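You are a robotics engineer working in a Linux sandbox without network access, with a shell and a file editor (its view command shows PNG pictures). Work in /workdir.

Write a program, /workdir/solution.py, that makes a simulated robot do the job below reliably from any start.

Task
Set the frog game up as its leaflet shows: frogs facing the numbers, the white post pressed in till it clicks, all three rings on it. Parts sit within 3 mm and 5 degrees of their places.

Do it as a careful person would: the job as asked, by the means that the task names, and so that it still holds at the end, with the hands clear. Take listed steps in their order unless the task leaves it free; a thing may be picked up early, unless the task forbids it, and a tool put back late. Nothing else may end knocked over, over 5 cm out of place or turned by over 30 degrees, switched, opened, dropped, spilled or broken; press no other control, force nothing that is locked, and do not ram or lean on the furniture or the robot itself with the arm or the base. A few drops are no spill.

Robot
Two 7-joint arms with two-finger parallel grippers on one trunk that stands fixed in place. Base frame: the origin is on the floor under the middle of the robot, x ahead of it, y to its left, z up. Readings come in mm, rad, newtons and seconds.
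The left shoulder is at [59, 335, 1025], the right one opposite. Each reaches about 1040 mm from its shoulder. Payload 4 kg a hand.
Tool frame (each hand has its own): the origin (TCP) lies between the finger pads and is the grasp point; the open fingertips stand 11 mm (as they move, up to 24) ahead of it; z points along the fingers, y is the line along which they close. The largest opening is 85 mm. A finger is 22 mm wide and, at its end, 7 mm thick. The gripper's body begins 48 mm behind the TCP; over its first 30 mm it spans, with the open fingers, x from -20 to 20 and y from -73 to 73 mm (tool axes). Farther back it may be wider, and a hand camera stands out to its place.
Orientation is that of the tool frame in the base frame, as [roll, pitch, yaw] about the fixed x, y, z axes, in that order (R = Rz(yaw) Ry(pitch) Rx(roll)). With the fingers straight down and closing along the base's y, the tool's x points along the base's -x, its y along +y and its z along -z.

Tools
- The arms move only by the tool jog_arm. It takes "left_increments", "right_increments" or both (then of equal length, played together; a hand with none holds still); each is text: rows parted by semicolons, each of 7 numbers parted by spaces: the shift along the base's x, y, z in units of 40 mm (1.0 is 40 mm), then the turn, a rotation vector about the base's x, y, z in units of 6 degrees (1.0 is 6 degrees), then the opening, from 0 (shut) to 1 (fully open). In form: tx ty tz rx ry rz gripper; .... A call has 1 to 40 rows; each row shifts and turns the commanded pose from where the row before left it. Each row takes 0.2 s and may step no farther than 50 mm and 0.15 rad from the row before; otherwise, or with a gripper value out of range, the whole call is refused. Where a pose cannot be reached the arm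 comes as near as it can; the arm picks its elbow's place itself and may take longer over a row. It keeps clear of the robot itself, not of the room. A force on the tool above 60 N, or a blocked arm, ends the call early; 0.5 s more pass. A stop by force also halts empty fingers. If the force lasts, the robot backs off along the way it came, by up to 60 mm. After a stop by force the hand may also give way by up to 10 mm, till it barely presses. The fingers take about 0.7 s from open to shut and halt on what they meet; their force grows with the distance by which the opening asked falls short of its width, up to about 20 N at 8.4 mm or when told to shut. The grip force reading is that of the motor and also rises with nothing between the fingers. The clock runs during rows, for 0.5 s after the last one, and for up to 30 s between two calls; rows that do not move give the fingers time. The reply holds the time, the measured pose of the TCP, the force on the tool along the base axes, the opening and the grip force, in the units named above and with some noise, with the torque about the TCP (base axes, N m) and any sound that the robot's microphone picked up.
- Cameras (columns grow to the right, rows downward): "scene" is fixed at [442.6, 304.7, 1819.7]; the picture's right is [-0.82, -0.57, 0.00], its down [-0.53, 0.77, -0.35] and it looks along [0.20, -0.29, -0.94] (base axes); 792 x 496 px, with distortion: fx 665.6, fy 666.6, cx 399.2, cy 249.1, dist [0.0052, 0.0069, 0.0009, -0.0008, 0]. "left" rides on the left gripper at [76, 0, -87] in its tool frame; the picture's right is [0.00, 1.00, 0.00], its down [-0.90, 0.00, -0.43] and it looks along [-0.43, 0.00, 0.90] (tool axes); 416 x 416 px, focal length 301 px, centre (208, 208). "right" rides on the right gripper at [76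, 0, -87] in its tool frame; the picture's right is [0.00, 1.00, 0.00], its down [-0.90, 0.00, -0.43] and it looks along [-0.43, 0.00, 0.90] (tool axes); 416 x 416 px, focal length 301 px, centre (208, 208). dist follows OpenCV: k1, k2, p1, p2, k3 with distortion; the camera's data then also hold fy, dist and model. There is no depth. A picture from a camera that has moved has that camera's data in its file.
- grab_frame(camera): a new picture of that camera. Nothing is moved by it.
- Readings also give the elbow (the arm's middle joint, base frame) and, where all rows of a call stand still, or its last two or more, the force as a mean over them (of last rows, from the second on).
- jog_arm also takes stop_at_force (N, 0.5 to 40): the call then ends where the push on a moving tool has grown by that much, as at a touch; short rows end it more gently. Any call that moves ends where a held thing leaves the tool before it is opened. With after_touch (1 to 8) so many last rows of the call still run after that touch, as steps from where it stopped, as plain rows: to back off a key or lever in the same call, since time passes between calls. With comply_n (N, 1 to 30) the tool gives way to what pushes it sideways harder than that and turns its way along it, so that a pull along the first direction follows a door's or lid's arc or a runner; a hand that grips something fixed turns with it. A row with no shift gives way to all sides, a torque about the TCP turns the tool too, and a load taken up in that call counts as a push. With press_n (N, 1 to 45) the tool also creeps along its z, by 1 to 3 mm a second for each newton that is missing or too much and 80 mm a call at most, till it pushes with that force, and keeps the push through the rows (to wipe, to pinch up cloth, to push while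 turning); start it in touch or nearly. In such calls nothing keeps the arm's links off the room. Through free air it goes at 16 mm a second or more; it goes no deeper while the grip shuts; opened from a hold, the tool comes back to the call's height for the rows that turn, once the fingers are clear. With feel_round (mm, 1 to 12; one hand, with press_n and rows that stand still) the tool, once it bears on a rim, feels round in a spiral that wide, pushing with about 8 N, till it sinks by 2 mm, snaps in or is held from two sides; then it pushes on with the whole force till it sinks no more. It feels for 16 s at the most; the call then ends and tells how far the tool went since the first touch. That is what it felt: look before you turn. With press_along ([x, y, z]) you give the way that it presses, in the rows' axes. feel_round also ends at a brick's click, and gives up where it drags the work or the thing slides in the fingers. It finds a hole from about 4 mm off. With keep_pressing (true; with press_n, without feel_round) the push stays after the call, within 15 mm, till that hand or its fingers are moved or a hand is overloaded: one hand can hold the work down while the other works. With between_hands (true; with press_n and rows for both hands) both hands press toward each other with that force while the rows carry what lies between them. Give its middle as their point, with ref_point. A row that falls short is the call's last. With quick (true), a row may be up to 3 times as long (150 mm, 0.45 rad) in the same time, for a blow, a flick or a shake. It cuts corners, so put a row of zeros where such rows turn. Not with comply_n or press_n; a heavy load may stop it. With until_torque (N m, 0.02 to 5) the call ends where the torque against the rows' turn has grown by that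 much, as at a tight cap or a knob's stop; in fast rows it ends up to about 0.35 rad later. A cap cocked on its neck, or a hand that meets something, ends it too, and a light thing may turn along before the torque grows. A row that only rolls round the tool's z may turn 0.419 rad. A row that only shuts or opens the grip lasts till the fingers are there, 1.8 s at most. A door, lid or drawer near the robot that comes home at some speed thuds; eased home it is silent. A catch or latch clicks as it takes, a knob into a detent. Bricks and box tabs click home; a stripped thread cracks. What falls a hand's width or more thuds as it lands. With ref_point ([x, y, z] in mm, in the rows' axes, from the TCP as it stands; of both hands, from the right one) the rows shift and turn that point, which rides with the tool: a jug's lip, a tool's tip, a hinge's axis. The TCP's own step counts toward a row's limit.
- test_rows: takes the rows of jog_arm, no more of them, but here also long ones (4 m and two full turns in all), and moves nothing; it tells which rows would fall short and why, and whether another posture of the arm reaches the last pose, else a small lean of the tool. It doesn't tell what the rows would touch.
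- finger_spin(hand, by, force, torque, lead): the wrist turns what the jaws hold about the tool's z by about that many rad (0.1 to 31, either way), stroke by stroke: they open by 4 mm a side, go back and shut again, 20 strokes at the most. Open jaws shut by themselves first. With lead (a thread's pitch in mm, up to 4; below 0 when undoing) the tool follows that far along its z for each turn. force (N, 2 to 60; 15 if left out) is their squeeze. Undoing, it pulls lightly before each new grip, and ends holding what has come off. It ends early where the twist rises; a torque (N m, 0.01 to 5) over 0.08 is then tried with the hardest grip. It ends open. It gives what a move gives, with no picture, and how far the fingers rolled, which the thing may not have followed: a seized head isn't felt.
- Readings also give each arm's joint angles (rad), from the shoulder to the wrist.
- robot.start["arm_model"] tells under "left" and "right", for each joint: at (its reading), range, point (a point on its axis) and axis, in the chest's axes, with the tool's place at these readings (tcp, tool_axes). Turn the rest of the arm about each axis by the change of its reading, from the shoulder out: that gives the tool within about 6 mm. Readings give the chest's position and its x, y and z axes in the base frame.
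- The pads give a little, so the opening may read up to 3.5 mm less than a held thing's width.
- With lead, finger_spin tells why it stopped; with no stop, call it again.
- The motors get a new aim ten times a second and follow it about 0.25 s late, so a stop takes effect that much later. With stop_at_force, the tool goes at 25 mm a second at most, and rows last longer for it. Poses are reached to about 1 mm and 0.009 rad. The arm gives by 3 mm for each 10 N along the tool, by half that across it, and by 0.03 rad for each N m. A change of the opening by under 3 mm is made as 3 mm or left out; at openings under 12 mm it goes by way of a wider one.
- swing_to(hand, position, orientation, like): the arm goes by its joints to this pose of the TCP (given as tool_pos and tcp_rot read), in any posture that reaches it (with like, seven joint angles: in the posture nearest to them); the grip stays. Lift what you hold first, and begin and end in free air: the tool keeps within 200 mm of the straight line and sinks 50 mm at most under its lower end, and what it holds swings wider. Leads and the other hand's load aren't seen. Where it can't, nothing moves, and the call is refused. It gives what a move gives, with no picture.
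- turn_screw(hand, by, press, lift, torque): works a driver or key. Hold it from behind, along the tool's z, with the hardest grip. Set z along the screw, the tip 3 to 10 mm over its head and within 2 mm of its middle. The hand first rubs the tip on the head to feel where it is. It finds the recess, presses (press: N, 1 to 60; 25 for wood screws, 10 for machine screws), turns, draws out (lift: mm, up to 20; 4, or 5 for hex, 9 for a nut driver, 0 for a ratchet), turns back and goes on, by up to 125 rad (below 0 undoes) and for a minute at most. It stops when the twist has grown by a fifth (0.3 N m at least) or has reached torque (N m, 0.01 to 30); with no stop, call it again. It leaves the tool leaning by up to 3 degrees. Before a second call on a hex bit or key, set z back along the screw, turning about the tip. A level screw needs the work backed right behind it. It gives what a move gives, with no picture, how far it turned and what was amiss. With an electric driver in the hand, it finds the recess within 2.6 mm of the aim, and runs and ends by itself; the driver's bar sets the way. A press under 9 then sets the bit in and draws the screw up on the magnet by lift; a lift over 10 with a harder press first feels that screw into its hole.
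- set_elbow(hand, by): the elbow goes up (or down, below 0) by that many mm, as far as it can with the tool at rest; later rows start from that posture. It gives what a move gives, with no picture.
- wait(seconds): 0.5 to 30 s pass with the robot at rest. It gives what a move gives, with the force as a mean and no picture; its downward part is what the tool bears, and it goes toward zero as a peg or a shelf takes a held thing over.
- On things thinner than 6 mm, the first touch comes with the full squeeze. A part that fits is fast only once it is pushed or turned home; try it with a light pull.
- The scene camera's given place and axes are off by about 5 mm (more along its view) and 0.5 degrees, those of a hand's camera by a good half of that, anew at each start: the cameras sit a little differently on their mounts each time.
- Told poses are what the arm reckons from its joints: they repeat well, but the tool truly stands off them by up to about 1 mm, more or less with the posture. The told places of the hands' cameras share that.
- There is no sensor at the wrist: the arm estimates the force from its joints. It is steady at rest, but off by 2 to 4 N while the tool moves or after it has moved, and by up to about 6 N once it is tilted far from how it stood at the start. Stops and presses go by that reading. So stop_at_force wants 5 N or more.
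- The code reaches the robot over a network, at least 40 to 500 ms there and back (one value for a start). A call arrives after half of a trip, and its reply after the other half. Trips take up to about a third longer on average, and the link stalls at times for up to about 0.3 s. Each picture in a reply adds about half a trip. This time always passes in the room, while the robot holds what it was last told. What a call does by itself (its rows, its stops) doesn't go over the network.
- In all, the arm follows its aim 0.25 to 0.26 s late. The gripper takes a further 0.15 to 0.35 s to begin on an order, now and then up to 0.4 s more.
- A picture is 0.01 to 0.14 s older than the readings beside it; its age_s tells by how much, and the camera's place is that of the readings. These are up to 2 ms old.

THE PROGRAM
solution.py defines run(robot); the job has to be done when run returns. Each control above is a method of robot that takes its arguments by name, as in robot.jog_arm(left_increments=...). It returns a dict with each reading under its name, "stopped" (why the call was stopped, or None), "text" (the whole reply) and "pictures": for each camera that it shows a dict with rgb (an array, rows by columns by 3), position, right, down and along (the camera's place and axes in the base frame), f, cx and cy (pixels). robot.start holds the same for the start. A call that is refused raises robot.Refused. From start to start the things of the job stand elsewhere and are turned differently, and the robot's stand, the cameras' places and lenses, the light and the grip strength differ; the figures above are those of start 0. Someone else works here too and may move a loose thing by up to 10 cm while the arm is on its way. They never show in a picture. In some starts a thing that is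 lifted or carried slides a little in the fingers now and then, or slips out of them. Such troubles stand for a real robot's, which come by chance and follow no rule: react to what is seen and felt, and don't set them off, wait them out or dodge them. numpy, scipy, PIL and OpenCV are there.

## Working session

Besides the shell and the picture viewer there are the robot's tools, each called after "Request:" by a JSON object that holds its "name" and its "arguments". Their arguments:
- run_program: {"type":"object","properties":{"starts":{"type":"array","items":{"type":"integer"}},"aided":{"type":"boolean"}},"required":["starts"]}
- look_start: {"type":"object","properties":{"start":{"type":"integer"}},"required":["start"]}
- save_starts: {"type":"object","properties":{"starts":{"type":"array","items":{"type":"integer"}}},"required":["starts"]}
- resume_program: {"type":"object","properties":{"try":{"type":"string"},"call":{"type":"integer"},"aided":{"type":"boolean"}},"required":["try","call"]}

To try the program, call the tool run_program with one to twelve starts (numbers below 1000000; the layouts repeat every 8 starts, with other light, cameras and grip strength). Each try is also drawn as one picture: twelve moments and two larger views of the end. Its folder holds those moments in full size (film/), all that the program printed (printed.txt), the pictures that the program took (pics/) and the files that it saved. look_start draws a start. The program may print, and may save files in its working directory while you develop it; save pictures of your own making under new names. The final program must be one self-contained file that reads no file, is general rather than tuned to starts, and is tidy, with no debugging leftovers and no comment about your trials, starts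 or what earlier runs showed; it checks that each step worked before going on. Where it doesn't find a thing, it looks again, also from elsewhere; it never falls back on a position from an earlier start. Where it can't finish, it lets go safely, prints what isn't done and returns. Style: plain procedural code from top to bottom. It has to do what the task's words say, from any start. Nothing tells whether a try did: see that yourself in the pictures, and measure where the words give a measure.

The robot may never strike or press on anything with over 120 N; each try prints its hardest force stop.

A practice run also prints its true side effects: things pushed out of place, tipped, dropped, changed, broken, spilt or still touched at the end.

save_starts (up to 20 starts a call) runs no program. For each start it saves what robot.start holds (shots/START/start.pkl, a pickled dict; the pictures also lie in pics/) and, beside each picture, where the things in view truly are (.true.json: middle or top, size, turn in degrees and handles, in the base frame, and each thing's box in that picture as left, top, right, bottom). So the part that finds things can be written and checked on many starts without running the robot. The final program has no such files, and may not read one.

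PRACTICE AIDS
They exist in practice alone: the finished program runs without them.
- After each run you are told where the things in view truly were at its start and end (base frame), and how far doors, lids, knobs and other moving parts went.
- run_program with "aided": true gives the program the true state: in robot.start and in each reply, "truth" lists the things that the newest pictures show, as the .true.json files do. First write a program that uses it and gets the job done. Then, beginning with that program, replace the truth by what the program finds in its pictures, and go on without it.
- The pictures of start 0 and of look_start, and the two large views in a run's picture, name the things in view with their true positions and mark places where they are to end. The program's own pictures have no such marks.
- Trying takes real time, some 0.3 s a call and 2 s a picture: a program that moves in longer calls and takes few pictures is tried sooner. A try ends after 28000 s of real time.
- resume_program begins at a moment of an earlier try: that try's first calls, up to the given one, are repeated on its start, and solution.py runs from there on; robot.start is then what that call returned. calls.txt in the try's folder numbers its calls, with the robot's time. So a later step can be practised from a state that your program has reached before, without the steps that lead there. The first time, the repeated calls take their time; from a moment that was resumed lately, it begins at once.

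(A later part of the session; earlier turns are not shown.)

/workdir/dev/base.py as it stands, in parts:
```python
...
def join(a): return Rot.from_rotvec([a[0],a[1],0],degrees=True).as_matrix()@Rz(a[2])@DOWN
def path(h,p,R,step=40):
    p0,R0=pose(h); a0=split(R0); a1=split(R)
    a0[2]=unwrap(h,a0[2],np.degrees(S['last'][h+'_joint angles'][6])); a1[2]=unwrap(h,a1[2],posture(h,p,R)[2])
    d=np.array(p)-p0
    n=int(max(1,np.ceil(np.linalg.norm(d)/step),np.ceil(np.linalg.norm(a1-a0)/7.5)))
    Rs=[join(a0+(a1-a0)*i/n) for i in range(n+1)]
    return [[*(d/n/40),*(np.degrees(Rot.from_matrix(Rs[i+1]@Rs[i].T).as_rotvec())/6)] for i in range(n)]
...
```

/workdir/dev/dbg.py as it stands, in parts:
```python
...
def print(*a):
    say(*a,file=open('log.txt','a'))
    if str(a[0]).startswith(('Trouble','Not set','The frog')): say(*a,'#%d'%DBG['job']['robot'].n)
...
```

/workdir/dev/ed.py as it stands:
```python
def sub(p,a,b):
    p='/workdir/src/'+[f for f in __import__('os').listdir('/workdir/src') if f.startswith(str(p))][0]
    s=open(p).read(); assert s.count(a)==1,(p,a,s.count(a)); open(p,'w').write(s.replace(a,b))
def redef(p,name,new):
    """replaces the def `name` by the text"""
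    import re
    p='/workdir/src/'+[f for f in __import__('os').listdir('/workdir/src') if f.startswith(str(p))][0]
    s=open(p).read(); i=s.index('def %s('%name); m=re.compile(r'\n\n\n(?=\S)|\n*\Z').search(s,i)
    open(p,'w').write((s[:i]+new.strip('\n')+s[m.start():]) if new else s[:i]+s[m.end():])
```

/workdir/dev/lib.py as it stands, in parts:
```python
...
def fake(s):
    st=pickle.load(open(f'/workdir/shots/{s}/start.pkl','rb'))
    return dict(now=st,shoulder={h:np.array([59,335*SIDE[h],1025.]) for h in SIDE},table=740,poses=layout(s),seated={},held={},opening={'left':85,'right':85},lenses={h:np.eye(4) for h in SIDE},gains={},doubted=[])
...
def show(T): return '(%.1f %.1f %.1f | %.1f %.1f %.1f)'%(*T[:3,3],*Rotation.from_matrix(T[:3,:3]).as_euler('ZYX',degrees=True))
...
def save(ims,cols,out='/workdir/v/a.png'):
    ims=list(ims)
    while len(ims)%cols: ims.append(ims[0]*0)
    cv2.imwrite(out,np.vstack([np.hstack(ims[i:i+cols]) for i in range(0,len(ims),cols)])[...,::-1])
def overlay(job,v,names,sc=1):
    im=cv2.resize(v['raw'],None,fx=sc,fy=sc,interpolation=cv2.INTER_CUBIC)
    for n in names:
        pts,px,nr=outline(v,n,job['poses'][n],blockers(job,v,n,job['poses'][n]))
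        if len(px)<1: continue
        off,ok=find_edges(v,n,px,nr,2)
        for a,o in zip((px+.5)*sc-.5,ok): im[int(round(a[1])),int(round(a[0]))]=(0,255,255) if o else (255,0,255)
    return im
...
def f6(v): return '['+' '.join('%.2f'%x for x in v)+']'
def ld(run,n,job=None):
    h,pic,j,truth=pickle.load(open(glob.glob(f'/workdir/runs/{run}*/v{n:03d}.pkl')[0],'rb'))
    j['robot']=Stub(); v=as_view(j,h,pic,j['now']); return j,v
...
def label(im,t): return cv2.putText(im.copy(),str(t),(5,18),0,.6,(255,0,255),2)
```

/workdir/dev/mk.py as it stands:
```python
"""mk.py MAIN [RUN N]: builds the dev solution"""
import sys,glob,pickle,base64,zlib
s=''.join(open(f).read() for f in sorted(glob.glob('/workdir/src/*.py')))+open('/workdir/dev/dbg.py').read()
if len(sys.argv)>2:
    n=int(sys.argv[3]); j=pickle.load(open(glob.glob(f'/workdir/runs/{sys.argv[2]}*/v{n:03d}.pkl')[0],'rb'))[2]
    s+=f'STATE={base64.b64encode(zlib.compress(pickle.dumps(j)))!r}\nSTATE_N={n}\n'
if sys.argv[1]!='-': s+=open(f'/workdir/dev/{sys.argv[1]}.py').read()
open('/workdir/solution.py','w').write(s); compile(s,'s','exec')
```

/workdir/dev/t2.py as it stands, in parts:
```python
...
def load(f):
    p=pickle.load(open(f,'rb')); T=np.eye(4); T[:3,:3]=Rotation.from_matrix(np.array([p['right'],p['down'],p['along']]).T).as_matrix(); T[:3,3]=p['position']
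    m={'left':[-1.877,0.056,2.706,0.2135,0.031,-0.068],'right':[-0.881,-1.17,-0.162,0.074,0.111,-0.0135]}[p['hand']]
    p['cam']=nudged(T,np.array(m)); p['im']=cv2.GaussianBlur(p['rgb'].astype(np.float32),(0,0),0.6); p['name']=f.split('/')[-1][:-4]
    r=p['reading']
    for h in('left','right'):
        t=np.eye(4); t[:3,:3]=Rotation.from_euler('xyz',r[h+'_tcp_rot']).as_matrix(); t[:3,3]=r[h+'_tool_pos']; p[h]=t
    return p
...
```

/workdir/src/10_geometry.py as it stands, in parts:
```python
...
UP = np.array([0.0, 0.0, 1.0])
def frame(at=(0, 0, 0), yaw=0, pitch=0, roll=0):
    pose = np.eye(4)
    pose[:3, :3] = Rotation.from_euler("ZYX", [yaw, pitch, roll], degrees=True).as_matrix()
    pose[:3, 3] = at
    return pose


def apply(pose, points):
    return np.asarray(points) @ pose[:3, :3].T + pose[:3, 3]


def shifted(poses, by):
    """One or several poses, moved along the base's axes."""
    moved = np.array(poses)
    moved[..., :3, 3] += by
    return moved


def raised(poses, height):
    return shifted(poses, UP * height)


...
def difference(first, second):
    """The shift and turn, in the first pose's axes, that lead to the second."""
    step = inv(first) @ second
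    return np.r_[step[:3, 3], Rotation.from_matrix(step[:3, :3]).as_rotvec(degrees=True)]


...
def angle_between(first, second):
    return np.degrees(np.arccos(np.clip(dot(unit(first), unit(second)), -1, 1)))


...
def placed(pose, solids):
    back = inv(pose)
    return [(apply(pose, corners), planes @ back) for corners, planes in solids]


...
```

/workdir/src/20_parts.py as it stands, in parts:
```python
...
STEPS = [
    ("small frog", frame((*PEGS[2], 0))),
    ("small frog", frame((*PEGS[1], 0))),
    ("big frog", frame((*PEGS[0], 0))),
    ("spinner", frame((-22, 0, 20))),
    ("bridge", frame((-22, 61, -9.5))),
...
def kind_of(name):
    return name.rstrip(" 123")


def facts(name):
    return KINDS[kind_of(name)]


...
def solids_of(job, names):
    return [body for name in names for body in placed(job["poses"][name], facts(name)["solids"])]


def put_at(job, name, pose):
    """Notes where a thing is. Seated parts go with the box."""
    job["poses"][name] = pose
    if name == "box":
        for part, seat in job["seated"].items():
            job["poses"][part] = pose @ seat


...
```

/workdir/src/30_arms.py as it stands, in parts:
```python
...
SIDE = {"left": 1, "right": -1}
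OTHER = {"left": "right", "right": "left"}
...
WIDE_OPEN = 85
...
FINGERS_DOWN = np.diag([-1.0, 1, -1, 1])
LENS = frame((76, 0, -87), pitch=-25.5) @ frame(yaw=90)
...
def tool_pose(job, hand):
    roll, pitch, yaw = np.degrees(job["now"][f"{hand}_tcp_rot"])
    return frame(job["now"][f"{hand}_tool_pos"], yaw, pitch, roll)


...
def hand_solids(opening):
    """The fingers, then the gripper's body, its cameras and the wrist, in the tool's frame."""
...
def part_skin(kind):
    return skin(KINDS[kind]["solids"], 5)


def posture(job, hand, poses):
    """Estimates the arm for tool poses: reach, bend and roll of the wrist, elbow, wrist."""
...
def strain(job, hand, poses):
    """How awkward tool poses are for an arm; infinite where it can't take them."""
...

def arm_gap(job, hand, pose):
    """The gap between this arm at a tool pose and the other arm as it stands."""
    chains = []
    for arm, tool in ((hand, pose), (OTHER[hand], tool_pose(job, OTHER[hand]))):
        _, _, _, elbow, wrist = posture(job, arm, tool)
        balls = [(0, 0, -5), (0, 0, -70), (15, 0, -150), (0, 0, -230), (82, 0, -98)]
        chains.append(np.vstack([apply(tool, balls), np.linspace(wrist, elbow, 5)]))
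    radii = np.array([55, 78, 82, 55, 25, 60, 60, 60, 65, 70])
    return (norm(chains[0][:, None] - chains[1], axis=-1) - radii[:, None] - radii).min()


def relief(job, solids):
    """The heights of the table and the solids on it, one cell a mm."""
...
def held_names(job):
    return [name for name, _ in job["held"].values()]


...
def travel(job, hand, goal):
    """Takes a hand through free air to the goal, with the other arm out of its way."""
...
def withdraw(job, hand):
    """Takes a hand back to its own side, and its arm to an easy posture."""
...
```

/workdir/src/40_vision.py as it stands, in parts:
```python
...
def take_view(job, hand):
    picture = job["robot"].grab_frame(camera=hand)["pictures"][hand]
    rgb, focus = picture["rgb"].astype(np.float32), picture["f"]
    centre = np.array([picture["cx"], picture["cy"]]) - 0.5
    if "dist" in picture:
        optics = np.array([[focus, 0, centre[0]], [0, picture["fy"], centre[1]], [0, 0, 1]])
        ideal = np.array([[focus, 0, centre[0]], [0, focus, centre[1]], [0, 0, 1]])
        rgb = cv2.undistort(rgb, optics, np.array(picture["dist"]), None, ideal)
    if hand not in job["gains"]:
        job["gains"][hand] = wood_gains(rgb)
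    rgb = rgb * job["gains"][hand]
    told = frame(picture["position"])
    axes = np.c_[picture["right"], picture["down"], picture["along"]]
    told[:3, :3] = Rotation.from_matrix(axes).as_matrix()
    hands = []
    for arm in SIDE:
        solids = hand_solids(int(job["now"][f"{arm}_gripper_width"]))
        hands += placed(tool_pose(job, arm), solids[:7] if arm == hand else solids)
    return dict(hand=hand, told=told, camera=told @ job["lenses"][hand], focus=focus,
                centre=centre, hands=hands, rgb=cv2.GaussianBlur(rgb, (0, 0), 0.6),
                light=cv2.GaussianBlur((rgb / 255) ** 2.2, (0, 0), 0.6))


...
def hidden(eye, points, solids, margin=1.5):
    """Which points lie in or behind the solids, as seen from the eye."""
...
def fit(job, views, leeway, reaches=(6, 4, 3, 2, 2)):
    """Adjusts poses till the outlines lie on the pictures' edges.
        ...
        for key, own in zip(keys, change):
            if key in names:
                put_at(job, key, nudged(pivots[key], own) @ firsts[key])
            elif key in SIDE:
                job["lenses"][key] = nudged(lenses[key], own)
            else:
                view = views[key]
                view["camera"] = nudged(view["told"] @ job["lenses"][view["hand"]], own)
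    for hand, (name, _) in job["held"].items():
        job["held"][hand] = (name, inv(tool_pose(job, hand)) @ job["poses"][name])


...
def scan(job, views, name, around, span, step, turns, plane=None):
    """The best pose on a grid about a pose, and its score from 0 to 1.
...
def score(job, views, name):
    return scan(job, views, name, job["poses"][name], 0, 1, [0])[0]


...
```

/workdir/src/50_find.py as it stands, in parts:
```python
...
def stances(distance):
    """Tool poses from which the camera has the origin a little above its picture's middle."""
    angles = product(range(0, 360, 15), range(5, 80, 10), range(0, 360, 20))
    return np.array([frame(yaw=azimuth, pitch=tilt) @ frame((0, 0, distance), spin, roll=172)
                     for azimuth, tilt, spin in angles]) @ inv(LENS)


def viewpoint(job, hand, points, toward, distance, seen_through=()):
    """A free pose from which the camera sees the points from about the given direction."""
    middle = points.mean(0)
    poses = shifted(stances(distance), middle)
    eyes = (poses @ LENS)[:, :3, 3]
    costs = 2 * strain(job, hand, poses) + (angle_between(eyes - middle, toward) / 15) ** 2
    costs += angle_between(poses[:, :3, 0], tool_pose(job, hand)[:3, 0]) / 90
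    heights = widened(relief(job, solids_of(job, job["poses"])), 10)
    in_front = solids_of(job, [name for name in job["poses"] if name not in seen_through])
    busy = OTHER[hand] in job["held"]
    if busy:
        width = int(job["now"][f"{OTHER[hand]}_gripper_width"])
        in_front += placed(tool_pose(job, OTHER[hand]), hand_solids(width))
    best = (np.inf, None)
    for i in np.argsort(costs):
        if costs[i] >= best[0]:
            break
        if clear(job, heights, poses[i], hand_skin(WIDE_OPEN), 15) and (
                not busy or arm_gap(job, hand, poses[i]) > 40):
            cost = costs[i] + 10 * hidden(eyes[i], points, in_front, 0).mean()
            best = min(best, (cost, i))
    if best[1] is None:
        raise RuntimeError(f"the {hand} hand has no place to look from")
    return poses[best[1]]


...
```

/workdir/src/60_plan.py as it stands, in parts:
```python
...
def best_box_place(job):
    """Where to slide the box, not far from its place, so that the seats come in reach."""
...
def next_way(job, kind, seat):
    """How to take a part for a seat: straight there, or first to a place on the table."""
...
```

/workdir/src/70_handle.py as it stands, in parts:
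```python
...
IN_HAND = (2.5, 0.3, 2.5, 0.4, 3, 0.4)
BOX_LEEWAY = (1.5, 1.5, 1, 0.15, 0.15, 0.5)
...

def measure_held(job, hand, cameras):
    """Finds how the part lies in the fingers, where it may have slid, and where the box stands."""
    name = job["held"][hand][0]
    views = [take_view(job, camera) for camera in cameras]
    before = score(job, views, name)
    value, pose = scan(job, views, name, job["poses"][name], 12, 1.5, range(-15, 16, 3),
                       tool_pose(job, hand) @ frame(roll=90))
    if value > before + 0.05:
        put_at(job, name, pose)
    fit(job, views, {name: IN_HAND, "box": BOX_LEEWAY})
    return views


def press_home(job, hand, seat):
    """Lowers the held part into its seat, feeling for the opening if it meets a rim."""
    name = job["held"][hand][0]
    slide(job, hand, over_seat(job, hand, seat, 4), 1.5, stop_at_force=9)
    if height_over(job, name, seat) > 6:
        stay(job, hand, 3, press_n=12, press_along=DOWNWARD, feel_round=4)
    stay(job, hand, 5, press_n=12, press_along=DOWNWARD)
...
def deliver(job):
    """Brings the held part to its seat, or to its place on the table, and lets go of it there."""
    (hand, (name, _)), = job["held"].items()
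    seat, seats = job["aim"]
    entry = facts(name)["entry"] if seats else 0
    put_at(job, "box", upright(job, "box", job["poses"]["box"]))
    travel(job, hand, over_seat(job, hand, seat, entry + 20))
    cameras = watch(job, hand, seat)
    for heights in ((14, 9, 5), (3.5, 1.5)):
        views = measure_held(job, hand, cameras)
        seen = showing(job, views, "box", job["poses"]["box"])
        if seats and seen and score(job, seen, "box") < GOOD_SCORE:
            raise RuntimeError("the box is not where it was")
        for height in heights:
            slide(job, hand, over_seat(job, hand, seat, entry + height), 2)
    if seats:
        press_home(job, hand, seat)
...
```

```bash
cd /workdir; cat > dev/s1.py <<'E'
exec(open('dev/lib.py').read())
run=sys.argv[1]; ims=[]; cols=int(sys.argv[2]); sc=float(sys.argv[3])
for n in map(int,sys.argv[4:]):
    j,v=ld(run,n); names=held_names(j)+['box']
    if not j['held']: names=[x for x in j['poses'] if x!='holder']
    ims.append(label(overlay(j,v,[x for x in names if x in j['poses']],sc),n))
    for h,(nm,ih) in j['held'].items(): print(n,nm,'tool',show(tool_pose(j,h)),'grip',show(inv(ih)@FINGERS_DOWN),np.degrees(j['now'][h+'_joint angles']).round())
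save(ims,cols)
E
python dev/s1.py 017 4 0.8 271 275 281 297 319 341 385 413; grep -n "" runs/017_start1/log.txt | sed -n '/#39[0-9] fit blue/,$p' | grep -v "fit [a-z]* *[a-z]* *[0-9]* *0.[0-9]* \[[^;]*$" | cut -d: -f2- | sed 's/; box 0.\([0-9]*\) .*/; box .\1/' | cut -c1-150 | sed -n '12,45p'
```

```text
271 blue board 1 tool (708.7 -124.2 891.3 | 12.0 -25.1 -179.5) grip (0.0 3.9 67.6 | 90.0 24.8 0.0) [ 18.  42.  -0.  80.   4.  33. -10.]
275 blue board 1 tool (711.0 -124.1 869.8 | 12.8 -29.2 -179.9) grip (0.1 0.9 60.6 | 90.2 29.4 0.1) [ 19.  43.   1.  85.   6.  23. -10.]
281 blue board 1 tool (711.8 -125.6 865.1 | 12.0 -30.9 -179.1) grip (0.1 1.0 61.1 | 90.4 29.3 0.3) [ 19.  43.   1.  88.   5.  19. -11.]
297 blue board 1 tool (709.1 -124.1 871.3 | 12.6 -28.3 179.8) grip (0.2 1.8 61.9 | 90.1 28.3 0.3) [ 20.  43.   1.  85.   6.  25. -11.]
319 blue board 1 tool (710.0 -123.3 869.1 | 13.0 -28.4 179.7) grip (0.0 1.6 60.7 | 90.2 28.7 0.4) [ 20.  43.   2.  85.   5.  24. -10.]
341 blue board 1 tool (709.6 -123.4 868.7 | 13.2 -27.6 179.4) grip (-0.2 1.9 60.1 | 90.2 27.8 0.5) [20. 43.  2. 84.  4. 26. -9.]
385 blue board 1 tool (712.2 -124.0 867.9 | 13.2 -25.1 179.3) grip (-0.1 -0.3 56.6 | 90.4 25.2 1.0) [20. 44.  2. 80.  4. 31. -9.]
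413 blue board 1 tool (708.3 -122.0 856.9 | 13.7 -29.6 177.8) grip (-0.5 -2.0 52.9 | 90.8 29.4 1.1) [ 23.  44.   6.  87.   5.  21. -11.]
    #412 off seat [1.42 5.06 10.58 -0.24 0.98 -0.33] [-1.9, -5.1, 11.5]
  #413 fit blue board 1 0.82 [-0.24 -15.13 -6.74 -9.25 0.19 0.64]; box .15
Trouble: the blue board 1 did not go into its seat.
survey #422 box 675 -29 804 13; holder 697 -288 741 21; blue board 1 510 -398 959 90; post 688 -378 747 30; ring 1 563 192 739 17; ring 2 638 274 740 
  NO WATCHER
  #425 fit blue board 1 0.81 [-0.15 -4.37 -2.95 -2.56 -0.09 0.02]; box .00
  #429 fit blue board 1 0.81 [-0.10 -1.11 -0.90 -0.59 0.01 0.09]; box .15
    #432 off seat [0.30 -0.13 8.59 -0.52 -0.04 -0.14] [-4.8, -0.7, 8.0]
    #433 jog_a [('press', 12), ('feel_', 4)] [-1.4, -2.3, 1.8] 8.1 the right went: [-1.2, -0.5, -6.6] | stopped in row 3 (right hand): it sank and bea
    #433 off seat [0.54 4.05 1.61 2.63 -0.24 0.07] [-1.4, -2.3, 1.8]
    #434 jog_a [('press', 12)] [-5.4, -3.8, 11.6] 8.1 
    #434 off seat [0.50 3.39 1.40 2.40 -0.08 0.00] [-5.4, -3.8, 11.6]
  #435 fit blue board 1 0.80 [-0.12 -2.23 0.14 -1.92 0.06 -0.03]; box .18
== post right cost 0.1  t 1136.3 call 438
  #447 odd posture left [-21.  99. -51. 119.  48. -60.  86.] [381. 101.  78.] 314
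  #449 fit post 0.46 [-0.93 0.07 -0.15 0.05 1.27 0.00]; box .78
  #454 fit post 0.59 [-0.35 -0.20 0.76 -0.10 0.32 -0.01]; box .78
    #457 jog_a [('stop_', 9)] [-2.4, 0.1, 0.9] 10.1 stopped in row 8 (right hand): the force on the tool changed by as much as was asked; the commande
    #457 off seat [0.27 0.41 9.47 0.28 -0.22 -0.26] [-2.4, 0.1, 0.9]
    #458 jog_a [('press', 12), ('feel_', 4)] [-2.8, -2.6, 6.5] 10.1 the right went: [2.3, 1.7, -2.7]
    #458 off seat [3.34 0.33 -1.40 0.17 -0.63 -2.31] [-2.8, -2.6, 6.5]
    #459 jog_a [('press', 12)] [-4.8, -3.3, 12.3] 10.1 
    #459 off seat [3.40 0.24 -1.49 0.16 -0.74 -2.31] [-4.8, -3.3, 12.3]
  #461 fit post 0.46 [-1.23 -0.04 -0.30 -0.01 1.02 -0.00]; box .79
    #470 jog_a [('press', 22)] [-3.2, -3.1, 19.0] 0.0 heard: snap
== ring 3 left cost 0.1  t 1214.8 call 471
  #483 fit ring 3 0.79 [-0.39 -0.51 0.74 2.23 2.62 -0.03]; box .64
  #488 fit ring 3 0.77 [-0.02 -0.19 0.64 2.31 2.27 -0.03]; box .67
    #491 off seat [-0.72 -0.36 2.96 0.10 0.22 -0.21] [-0.1, -1.7, -1.6]
    #492 jog_a [('press', 12)] [-3.1, -0.2, 10.7] 27.7 
    #492 off seat [0.25 -1.82 0.62 -0.50 -0.23 -0.09] [-3.1, -0.2, 10.7]
  #494 fit ring 3 0.84 [0.08 -0.52 0.99 0.22 0.42 -0.05]; box .71
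== ring 2 left cost 0.2  t 1276.7 call 499
  #510 fit ring 2 0.71 [-0.01 -0.86 1.02 1.56 3.43 -0.01]; box .64
```

View /workdir/v/a.png

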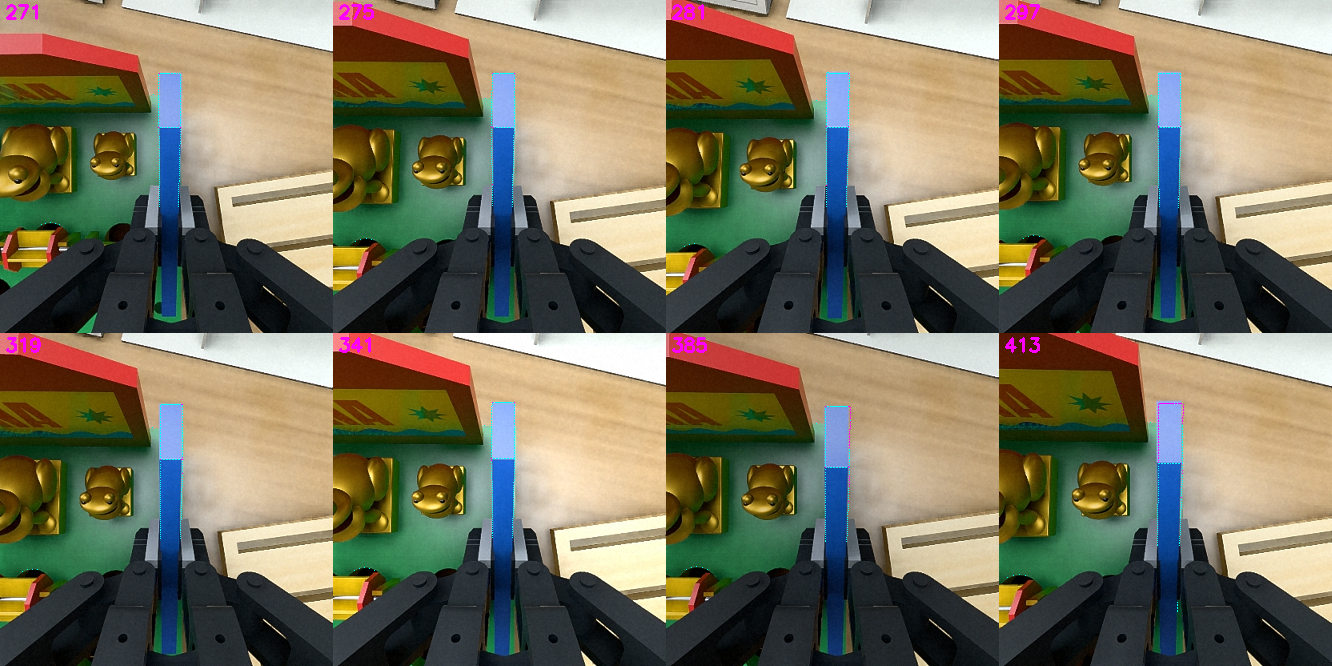

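```bash
cd /workdir; python dev/s1.py 017 4 0.8 171 175 181 193 197 143 144 149 | cut -c1-130
```

```text
171 bridge 1 tool (667.4 -91.6 873.7 | -77.7 -14.9 179.9) grip (0.0 2.6 48.5 | 90.0 15.1 0.0) [ 38.  61.  33.  43. -14.  83. -96.]
175 bridge 1 tool (669.4 -102.3 853.1 | -77.8 -1.2 179.6) grip (-0.6 -8.4 40.8 | 89.7 1.1 0.5) [ 31.  58.  27.  51. -22.  76. -88.
181 bridge 1 tool (667.7 -98.0 838.8 | -78.1 8.9 -179.3) grip (-0.3 -8.8 32.6 | 89.7 -8.3 0.7) [ 25.  57.  21.  56. -28.  70. -82.
193 bridge 1 tool (668.4 -99.4 850.6 | -77.1 -7.2 178.9) grip (-0.6 -4.7 24.7 | 89.8 7.1 1.0) [ 33.  60.  26.  48. -15.  78. -92.]
197 bridge 1 tool (667.2 -94.0 852.9 | -78.0 1.4 179.1) grip (-0.4 -0.4 42.9 | 89.6 -1.8 1.0) [ 28.  58.  22.  50. -20.  76. -89.]
143 bridge 2 tool (641.0 23.3 872.8 | 102.6 -20.1 -179.7) grip (0.0 2.9 48.7 | 90.0 19.9 0.0) [ 12.  60. -29.  48.   6.  70.  74.]
144 bridge 2 tool (641.0 23.3 872.8 | 102.6 -20.1 -179.7) grip (0.0 2.9 48.7 | 90.0 19.9 0.0) [ 12.  60. -29.  48.   6.  70.  74.]
149 bridge 2 tool (641.3 21.0 857.7 | 102.4 -20.5 179.3) grip (0.0 3.2 48.2 | 90.3 20.4 0.5) [ 12.  60. -29.  52.   6.  66.  75.]
```

View /workdir/v/a.png

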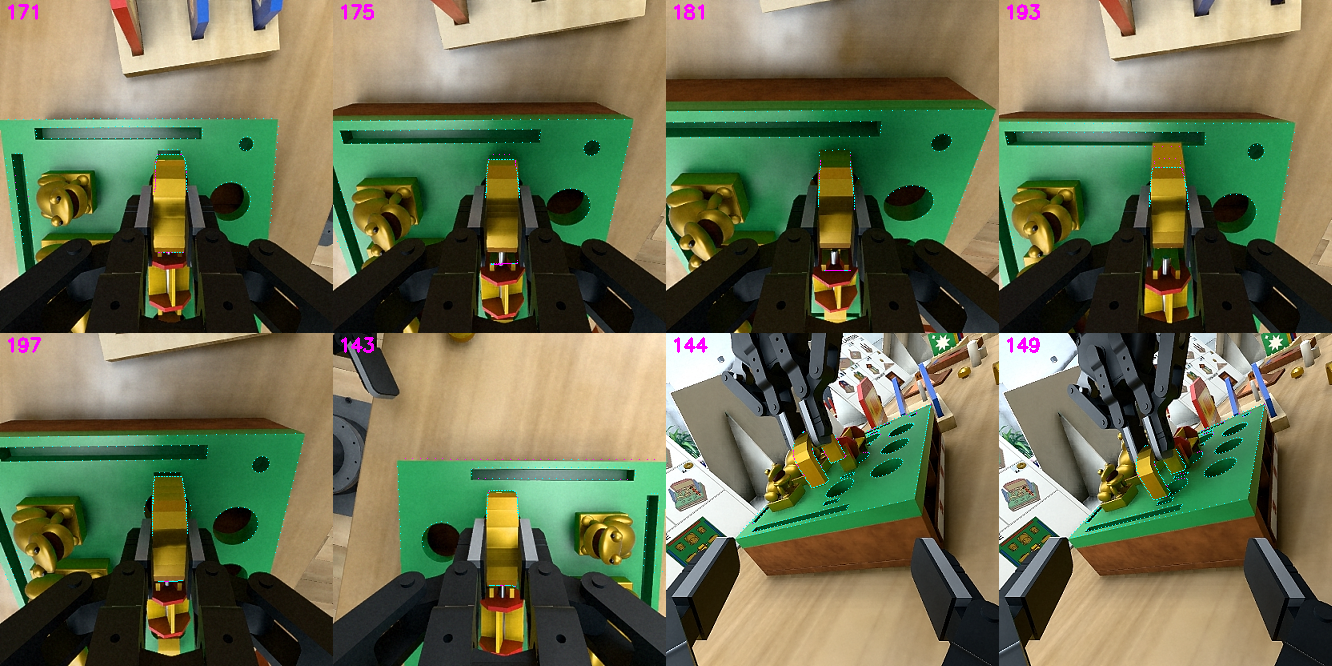

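```bash
cd /workdir; python - <<'E'
exec(open('/workdir/dev/ed.py').read())
sub(40,'solids[:7] if arm == hand','solids[:6] if arm == hand')
redef(30,'arm_gap','''
def arm_gap(job, hand, pose):
    """The gap between this arm at a tool pose and the other arm as it stands."""
    centres, radii = [], []
    for arm, tool in ((hand, pose), (OTHER[hand], tool_pose(job, OTHER[hand]))):
        _, _, _, elbow, wrist = posture(job, arm, tool)
        balls = [(0, 0, 0), (0, 0, -70), (15, 0, -150), (0, 0, -230), (82, 0, -98)]
        centres.append(np.vstack([apply(tool, balls), np.linspace(wrist, elbow, 5)]))
        half = max(job["opening"][arm], job["now"][f"{arm}_gripper_width"]) / 2
        radii.append(np.array([half + 20, 75, 80, 55, 25, 60, 60, 60, 65, 70]))
    return (norm(centres[0][:, None] - centres[1], axis=-1) - radii[0][:, None] - radii[1]).min()
''')
redef(70,'watch','''
def side_viewpoint(job, hand, seat):
    """Where the free hand's camera sees the held part over its seat, past the fingers' side."""
    name, watcher = job["held"][hand][0], OTHER[hand]
    points = part_skin(kind_of(name))
    points = apply(raised(job["poses"]["box"] @ seat, 15), points[::len(points) // 40 + 1])
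    across = tool_pose(job, hand)[:3, 1]
    across = across * np.sign(across @ (job["shoulder"][watcher] - points[0]))
    return viewpoint(job, watcher, points, across + 0.8 * UP, 270, [name])


def watch(job, hand, seat):
    """Brings the free hand to look on, if there is room. Returns the hands that see the part."""
    watcher = OTHER[hand]
    job["opening"][watcher] = WIDE_OPEN
    try:
        travel(job, watcher, side_viewpoint(job, hand, seat))
    except RuntimeError:
        if hand not in job["held"]:
            raise
        withdraw(job, watcher)
        return [hand]
    return [hand, watcher]
''')
redef(70,'measure_held','''
def measure_held(job, hand, cameras):
    """Finds how the part lies in the fingers, where it may have slid, and where the box stands."""
    name, tool = job["held"][hand][0], tool_pose(job, hand)
    views = [take_view(job, camera) for camera in cameras]
    box, expected = job["poses"]["box"], job["poses"][name]
    slid = scan(job, views, name, expected, 12, 1.5, range(-15, 16, 3), tool @ frame(roll=90))[1]
    results = []
    for start, doubt in ((expected, 0), (slid, 0.04)):
        put_at(job, "box", box)
        put_at(job, name, start)
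        fit(job, views, {name: IN_HAND, "box": BOX_LEEWAY})
        results.append((score(job, views, name) - doubt, job["poses"][name], job["poses"]["box"]))
    _, pose, box = max(results, key=lambda result: result[0])
    put_at(job, "box", box)
    put_at(job, name, pose)
    job["held"][hand] = (name, inv(tool) @ pose)
    return views
''')
sub(40,'''    for hand, (name, _) in job["held"].items():
        job["held"][hand] = (name, inv(tool_pose(job, hand)) @ job["poses"][name])
''','')
E
cat > dev/p3.py <<'E'
exec(open('dev/lib.py').read())
cv2.setNumThreads(1)
def set_tool(job,h,T,w):
    job['now']=dict(job['now']); job['now'][h+'_tool_pos']=T[:3,3]; job['now'][h+'_tcp_rot']=Rotation.from_matrix(T[:3,:3]).as_euler('xyz'); job['now'][h+'_gripper_width']=w
for s in map(int,sys.argv[1:]):
    job=fake(s); f=f'/workdir/v/box{s}.pkl'
    if not os.path.exists(f): pickle.dump(best_box_place(job),open(f,'wb'))
    put_at(job,'box',pickle.load(open(f,'rb'))); out=[]
    for kind,seat in STEPS[:11]:
        w=next_way(job,kind,seat)
        if not w['seats']: put_at(job,w['name'],w['end']); w=next_way(job,kind,seat)
        n,h=w['name'],w['hand']; o=OTHER[h]; st=inv(job['poses']['box'])@w['end']
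        P=raised(w['end'],facts(n)['entry']+20); put_at(job,n,P); job['held']={h:(n,inv(w['grip']))}
        set_tool(job,h,P@w['grip'],facts(n)['width']); job['opening']={h:0,o:85}
        set_tool(job,o,frame((520,400*SIDE[o],1010),180,20)@FINGERS_DOWN,85)
        try:
            V=side_viewpoint(job,h,st); eye=(V@LENS)[:3,3]; a=angle_between(eye-P[:3,3],(P@w['grip'])[:3,1]); a=min(a,180-a)
            pts=apply(P,part_skin(kind)); hid=hidden(eye,pts,placed(tool_pose(job,h),hand_solids(int(facts(n)['width'])))+solids_of(job,set(job['poses'])-{n}),0).mean()
            out.append('%s%s a%.0f h%.1f s%.1f'%(kind[:3],h[0].upper(),a,hid,strain(job,o,V)))
        except RuntimeError: out.append(kind[:3]+h[0].upper()+' NONE')
        job['held']={}; job['seated'][n]=st; put_at(job,'box',job['poses']['box'])
    print(s,' | '.join(out)); sys.stdout.flush()
E
(python dev/p3.py 0 1 2 3 > v/o1.txt &  python dev/p3.py 4 5 6 7 > v/o2.txt; wait); cat v/o1.txt v/o2.txt
```

```text
0 smaL NONE | smaL a44 h0.3 s0.5 | bigL a51 h0.1 s0.5 | spiL a23 h0.8 s3.3 | briR a28 h0.3 s1.0 | briR a28 h0.3 s0.5 | redR a54 h0.1 s1.4 | bluR a28 h0.1 s3.2 | bluR a54 h0.2 s2.4 | posR a51 h0.5 s0.9 | rinL a61 h0.4 s0.3
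1 smaL NONE | smaL NONE | bigL NONE | spiL a43 h0.2 s3.4 | briR a32 h0.3 s0.0 | briR a27 h0.3 s0.1 | redL a53 h0.1 s1.1 | bluR a40 h0.1 s0.1 | bluR a50 h0.2 s3.8 | posR a44 h0.6 s0.3 | rinL a16 h0.7 s0.0
2 smaL a30 h0.8 s2.3 | smaL a28 h0.8 s2.3 | bigL a42 h0.1 s0.0 | spiL a30 h0.5 s0.2 | briR a39 h0.4 s0.1 | briR a26 h0.3 s0.2 | redR a55 h0.1 s1.4 | bluR NONE | bluR a52 h0.2 s2.4 | posR a43 h0.6 s0.2 | rinL a59 h0.5 s0.3
3 smaL NONE | smaL NONE | bigL a39 h0.2 s2.5 | spiL a27 h0.7 s3.3 | briR a22 h0.3 s1.1 | briR a22 h0.3 s0.1 | redR a33 h0.1 s2.5 | bluR a31 h0.1 s0.5 | bluR a47 h0.2 s2.1 | posR a46 h0.6 s0.9 | rinL a38 h0.7 s0.4
4 smaL NONE | smaL NONE | bigL NONE | spiL a12 h0.8 s3.0 | briR a22 h0.3 s1.1 | briR a22 h0.3 s0.2 | redR a57 h0.2 s0.7 | bluR a31 h0.1 s0.4 | bluR a23 h0.2 s2.0 | posR a46 h0.5 s1.0 | rinL a55 h0.5 s0.3
5 smaR a38 h0.4 s0.2 | smaL NONE | bigL NONE | spiL a60 h0.1 s3.9 | briR a31 h0.3 s0.0 | briR a27 h0.2 s0.1 | redL a61 h0.1 s0.3 | bluR a41 h0.1 s0.0 | bluR a48 h0.2 s2.7 | posR a60 h0.4 s2.0 | rinL a30 h0.9 s0.1
6 smaL NONE | smaL a27 h0.6 s0.0 | bigL a34 h0.2 s1.9 | spiL a23 h0.6 s0.0 | briR a28 h0.4 s0.1 | briR a19 h0.3 s0.0 | redR a62 h0.2 s0.3 | bluL a30 h0.1 s1.8 | bluR a45 h0.2 s2.2 | posR a42 h0.6 s0.9 | rinL a34 h0.8 s0.4
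7 smaL a41 h0.5 s1.7 | smaL NONE | bigL a28 h0.2 s0.4 | spiL a23 h0.6 s1.8 | briR a28 h0.3 s0.4 | briR a28 h0.3 s0.0 | redR a54 h0.2 s0.5 | bluR NONE | bluR a54 h0.2 s2.1 | posR a42 h0.6 s0.2 | rinL a50 h0.6 s0.3
```

```bash
cd /workdir; python - <<'E'
exec(open('/workdir/dev/ed.py').read())
sub(50,'''    poses = shifted(stances(distance), middle)
    eyes = (poses @ LENS)[:, :3, 3]
    costs = 2 * strain(job, hand, poses) + (angle_between(eyes - middle, toward) / 15) ** 2
''','''    poses = shifted(np.vstack([stances(distance), stances(distance + 80)]), middle)
    eyes = (poses @ LENS)[:, :3, 3]
    costs = 2 * strain(job, hand, poses) + (angle_between(eyes - middle, toward) / 15) ** 2
    costs += (norm(eyes - middle, axis=1) - distance) / 15
''')
E
(python dev/p3.py 0 1 2 3 > v/o1.txt &  python dev/p3.py 4 5 6 7 > v/o2.txt; wait); cat v/o1.txt v/o2.txt
cat > dev/t5.py <<'E'
exec(open('dev/lib.py').read())
def mh(run,ns,j=None):
    j=ld(run,ns[-1])[0]; V=[ld(run,n)[1] for n in ns]; (h,(n,ih)),=j['held'].items(); it=iter(V)
    tv=globals()['take_view']; globals()['take_view']=lambda job,c: next(it)
    b=j['poses'][n]; s0=score(j,V,n); measure_held(j,h,V); globals()['take_view']=tv
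    print(run,ns,n,'%.2f -> %.2f'%(s0,score(j,V,n)),f6(difference(b,j['poses'][n]))); return [overlay(j,v,[n]) for v in V]
if __name__=='__main__':
  ims=[]
  for run,ns in [('017',[271]),('017',[171]),('017',[143,144]),('017',[148,149]),('015',[242]),('015',[220]),('015',[153])]: ims+=mh(run,ns)
  save(ims[:8],4)
E
python dev/t5.py
```

```text
0 smaL a41 h0.5 s0.0 | smaL a44 h0.3 s0.5 | bigL a51 h0.1 s0.5 | spiL a54 h0.3 s0.0 | briR a28 h0.3 s1.0 | briR a28 h0.3 s0.5 | redR a54 h0.1 s1.4 | bluR a28 h0.1 s0.4 | bluR a38 h0.1 s0.0 | posR a51 h0.5 s0.9 | rinL a61 h0.4 s0.3
1 smaL a36 h0.5 s0.4 | smaL a46 h0.7 s0.0 | bigL a37 h0.3 s0.0 | spiL a23 h0.7 s0.0 | briR a32 h0.3 s0.0 | briR a27 h0.3 s0.1 | redL a53 h0.1 s1.1 | bluR a40 h0.1 s0.1 | bluR a49 h0.2 s0.0 | posR a44 h0.6 s0.3 | rinL a16 h0.7 s0.0
2 smaL a49 h0.5 s0.0 | smaL a49 h0.5 s0.0 | bigL a42 h0.1 s0.0 | spiL a30 h0.5 s0.2 | briR a39 h0.4 s0.1 | briR a26 h0.3 s0.2 | redR a55 h0.1 s1.4 | bluR a42 h0.1 s0.0 | bluR a38 h0.1 s0.0 | posR a43 h0.6 s0.2 | rinL a59 h0.5 s0.3
3 smaL a52 h0.4 s0.0 | smaL a47 h0.6 s0.0 | bigL a48 h0.2 s0.0 | spiL a27 h0.5 s0.0 | briR a22 h0.3 s1.1 | briR a22 h0.3 s0.1 | redR a33 h0.1 s2.5 | bluR a31 h0.1 s0.5 | bluR a38 h0.1 s0.0 | posR a46 h0.6 s0.9 | rinL a38 h0.7 s0.4
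4 smaL a52 h0.4 s0.0 | smaL a52 h0.4 s0.1 | bigL a48 h0.2 s0.0 | spiL a43 h0.3 s0.0 | briR a22 h0.3 s1.1 | briR a22 h0.3 s0.2 | redR a57 h0.2 s0.7 | bluR a31 h0.1 s0.4 | bluR a38 h0.1 s0.0 | posR a46 h0.5 s1.0 | rinL a55 h0.5 s0.3
5 smaR a38 h0.4 s0.2 | smaL a46 h0.7 s0.0 | bigL a37 h0.3 s0.2 | spiL a23 h0.7 s0.0 | briR a31 h0.3 s0.0 | briR a27 h0.2 s0.1 | redL a61 h0.1 s0.3 | bluR a41 h0.1 s0.0 | bluR a47 h0.2 s0.0 | posR a39 h0.6 s0.0 | rinL a30 h0.9 s0.1
6 smaL a50 h0.5 s0.1 | smaL a27 h0.6 s0.0 | bigL a47 h0.2 s0.0 | spiL a23 h0.6 s0.0 | briR a28 h0.4 s0.1 | briR a19 h0.3 s0.0 | redR a62 h0.2 s0.3 | bluL a30 h0.1 s1.8 | bluR a39 h0.1 s0.0 | posR a42 h0.6 s0.9 | rinL a34 h0.8 s0.4
7 smaL a41 h0.5 s1.7 | smaL a50 h0.5 s0.0 | bigL a28 h0.2 s0.4 | spiL a54 h0.2 s0.0 | briR a28 h0.3 s0.4 | briR a28 h0.3 s0.0 | redR a54 h0.2 s0.5 | bluR a28 h0.1 s1.7 | bluR a38 h0.1 s0.0 | posR a42 h0.6 s0.2 | rinL a50 h0.6 s0.3
017 [271] blue board 1 0.80 -> 0.82 [-0.18 -0.21 0.89 -0.34 -0.05 0.03]
017 [171] bridge 1 0.58 -> 0.68 [0.70 -3.17 3.27 -5.68 -0.03 0.25]
017 [143, 144] bridge 2 0.61 -> 0.63 [0.43 0.07 0.41 0.48 -0.51 -0.08]
017 [148, 149] bridge 2 0.62 -> 0.67 [0.47 -0.39 0.84 -0.78 -0.49 -0.03]
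015 [242] blue board 2 0.42 -> 0.80 [-1.03 0.63 -9.79 -0.27 0.04 -0.10]
015 [220] blue board 1 0.36 -> 0.85 [-0.91 0.37 -0.36 -0.34 -0.12 0.03]
015 [153] bridge 1 0.56 -> 0.67 [0.18 -0.52 -2.19 -4.02 -0.02 -0.11]
```

View /workdir/v/a.png

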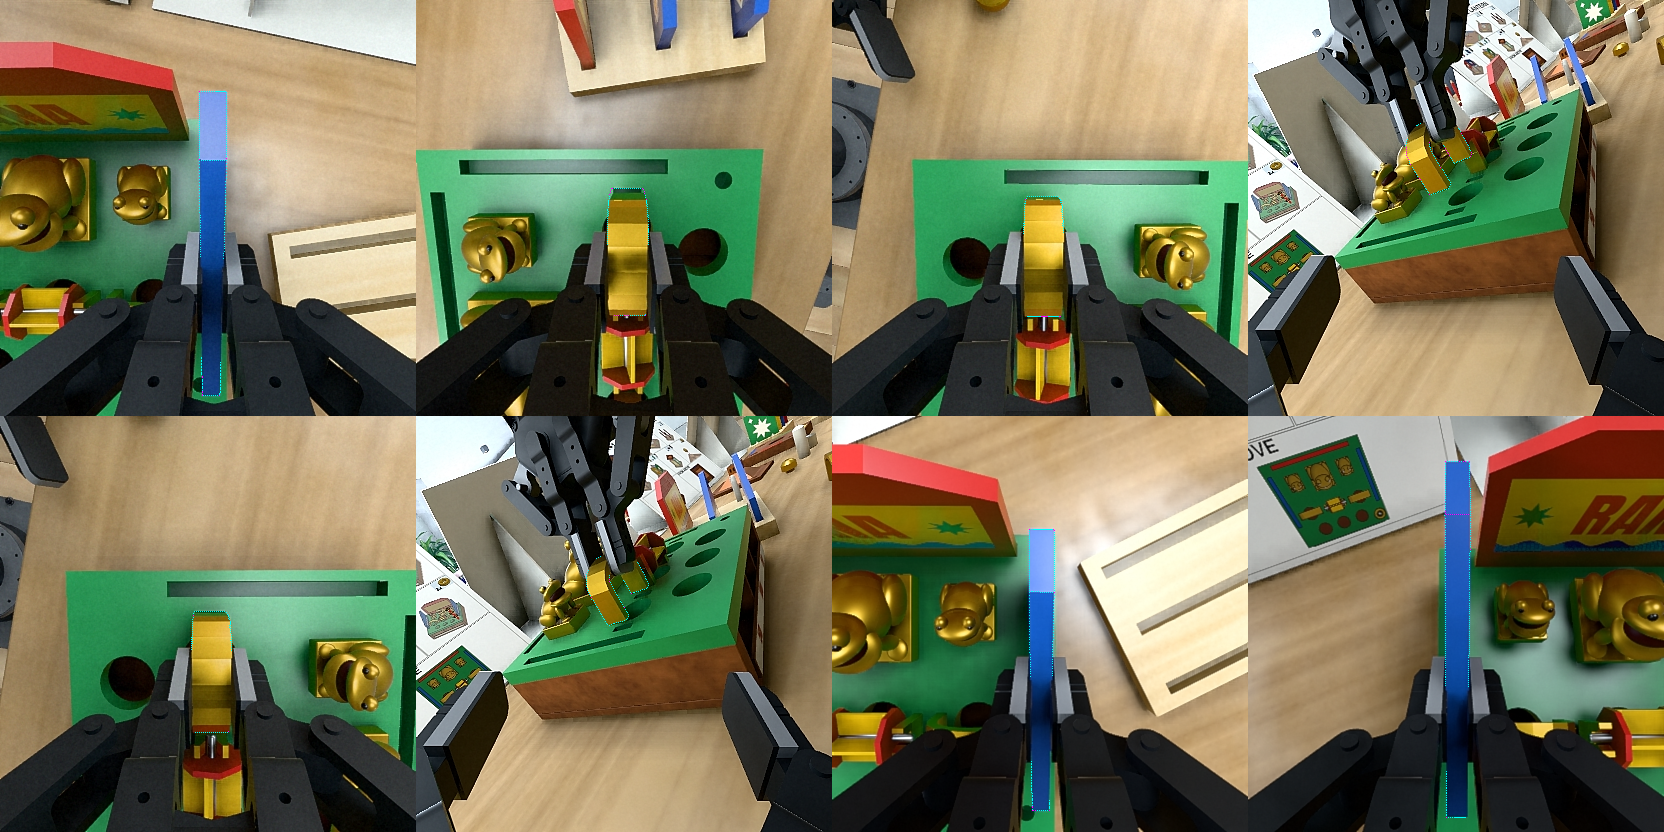

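```bash
cd /workdir; python - <<'E'
exec(open('/workdir/dev/ed.py').read())
sub(70,'expected, 12, 1.5, range(-15, 16, 3)','expected, 18, 1.5, range(-18, 19, 3)')
sub(70,'entry + 20))','entry + 25))')
sub(70,'((14, 9, 5), (3.5, 1.5))','((14, 6), (3.5, 1.5))')
E
cat > dev/lg.sh <<'E'
#!/bin/bash
# lg.sh RUN FROM TO: log lines between call numbers
awk -v a=${2:-0} -v b=${3:-9999} 'match($0,/#[0-9]+/){n=substr($0,RSTART+1,RLENGTH-1)+0} n>=a&&n<=b' /workdir/runs/$1*/log.txt | sed 's/; box 0.\([0-9]*\) .*/; box .\1/; s/stopped in row . (.* hand): it sank and bears again, or is held from two sides/SANK/; s/stopped in row [0-9]* (.* hand): the force on the tool changed.*/TOUCH/' | cut -c1-${4:-170}
E
chmod +x dev/lg.sh; python dev/mk.py -
```

```text
(no output)
```

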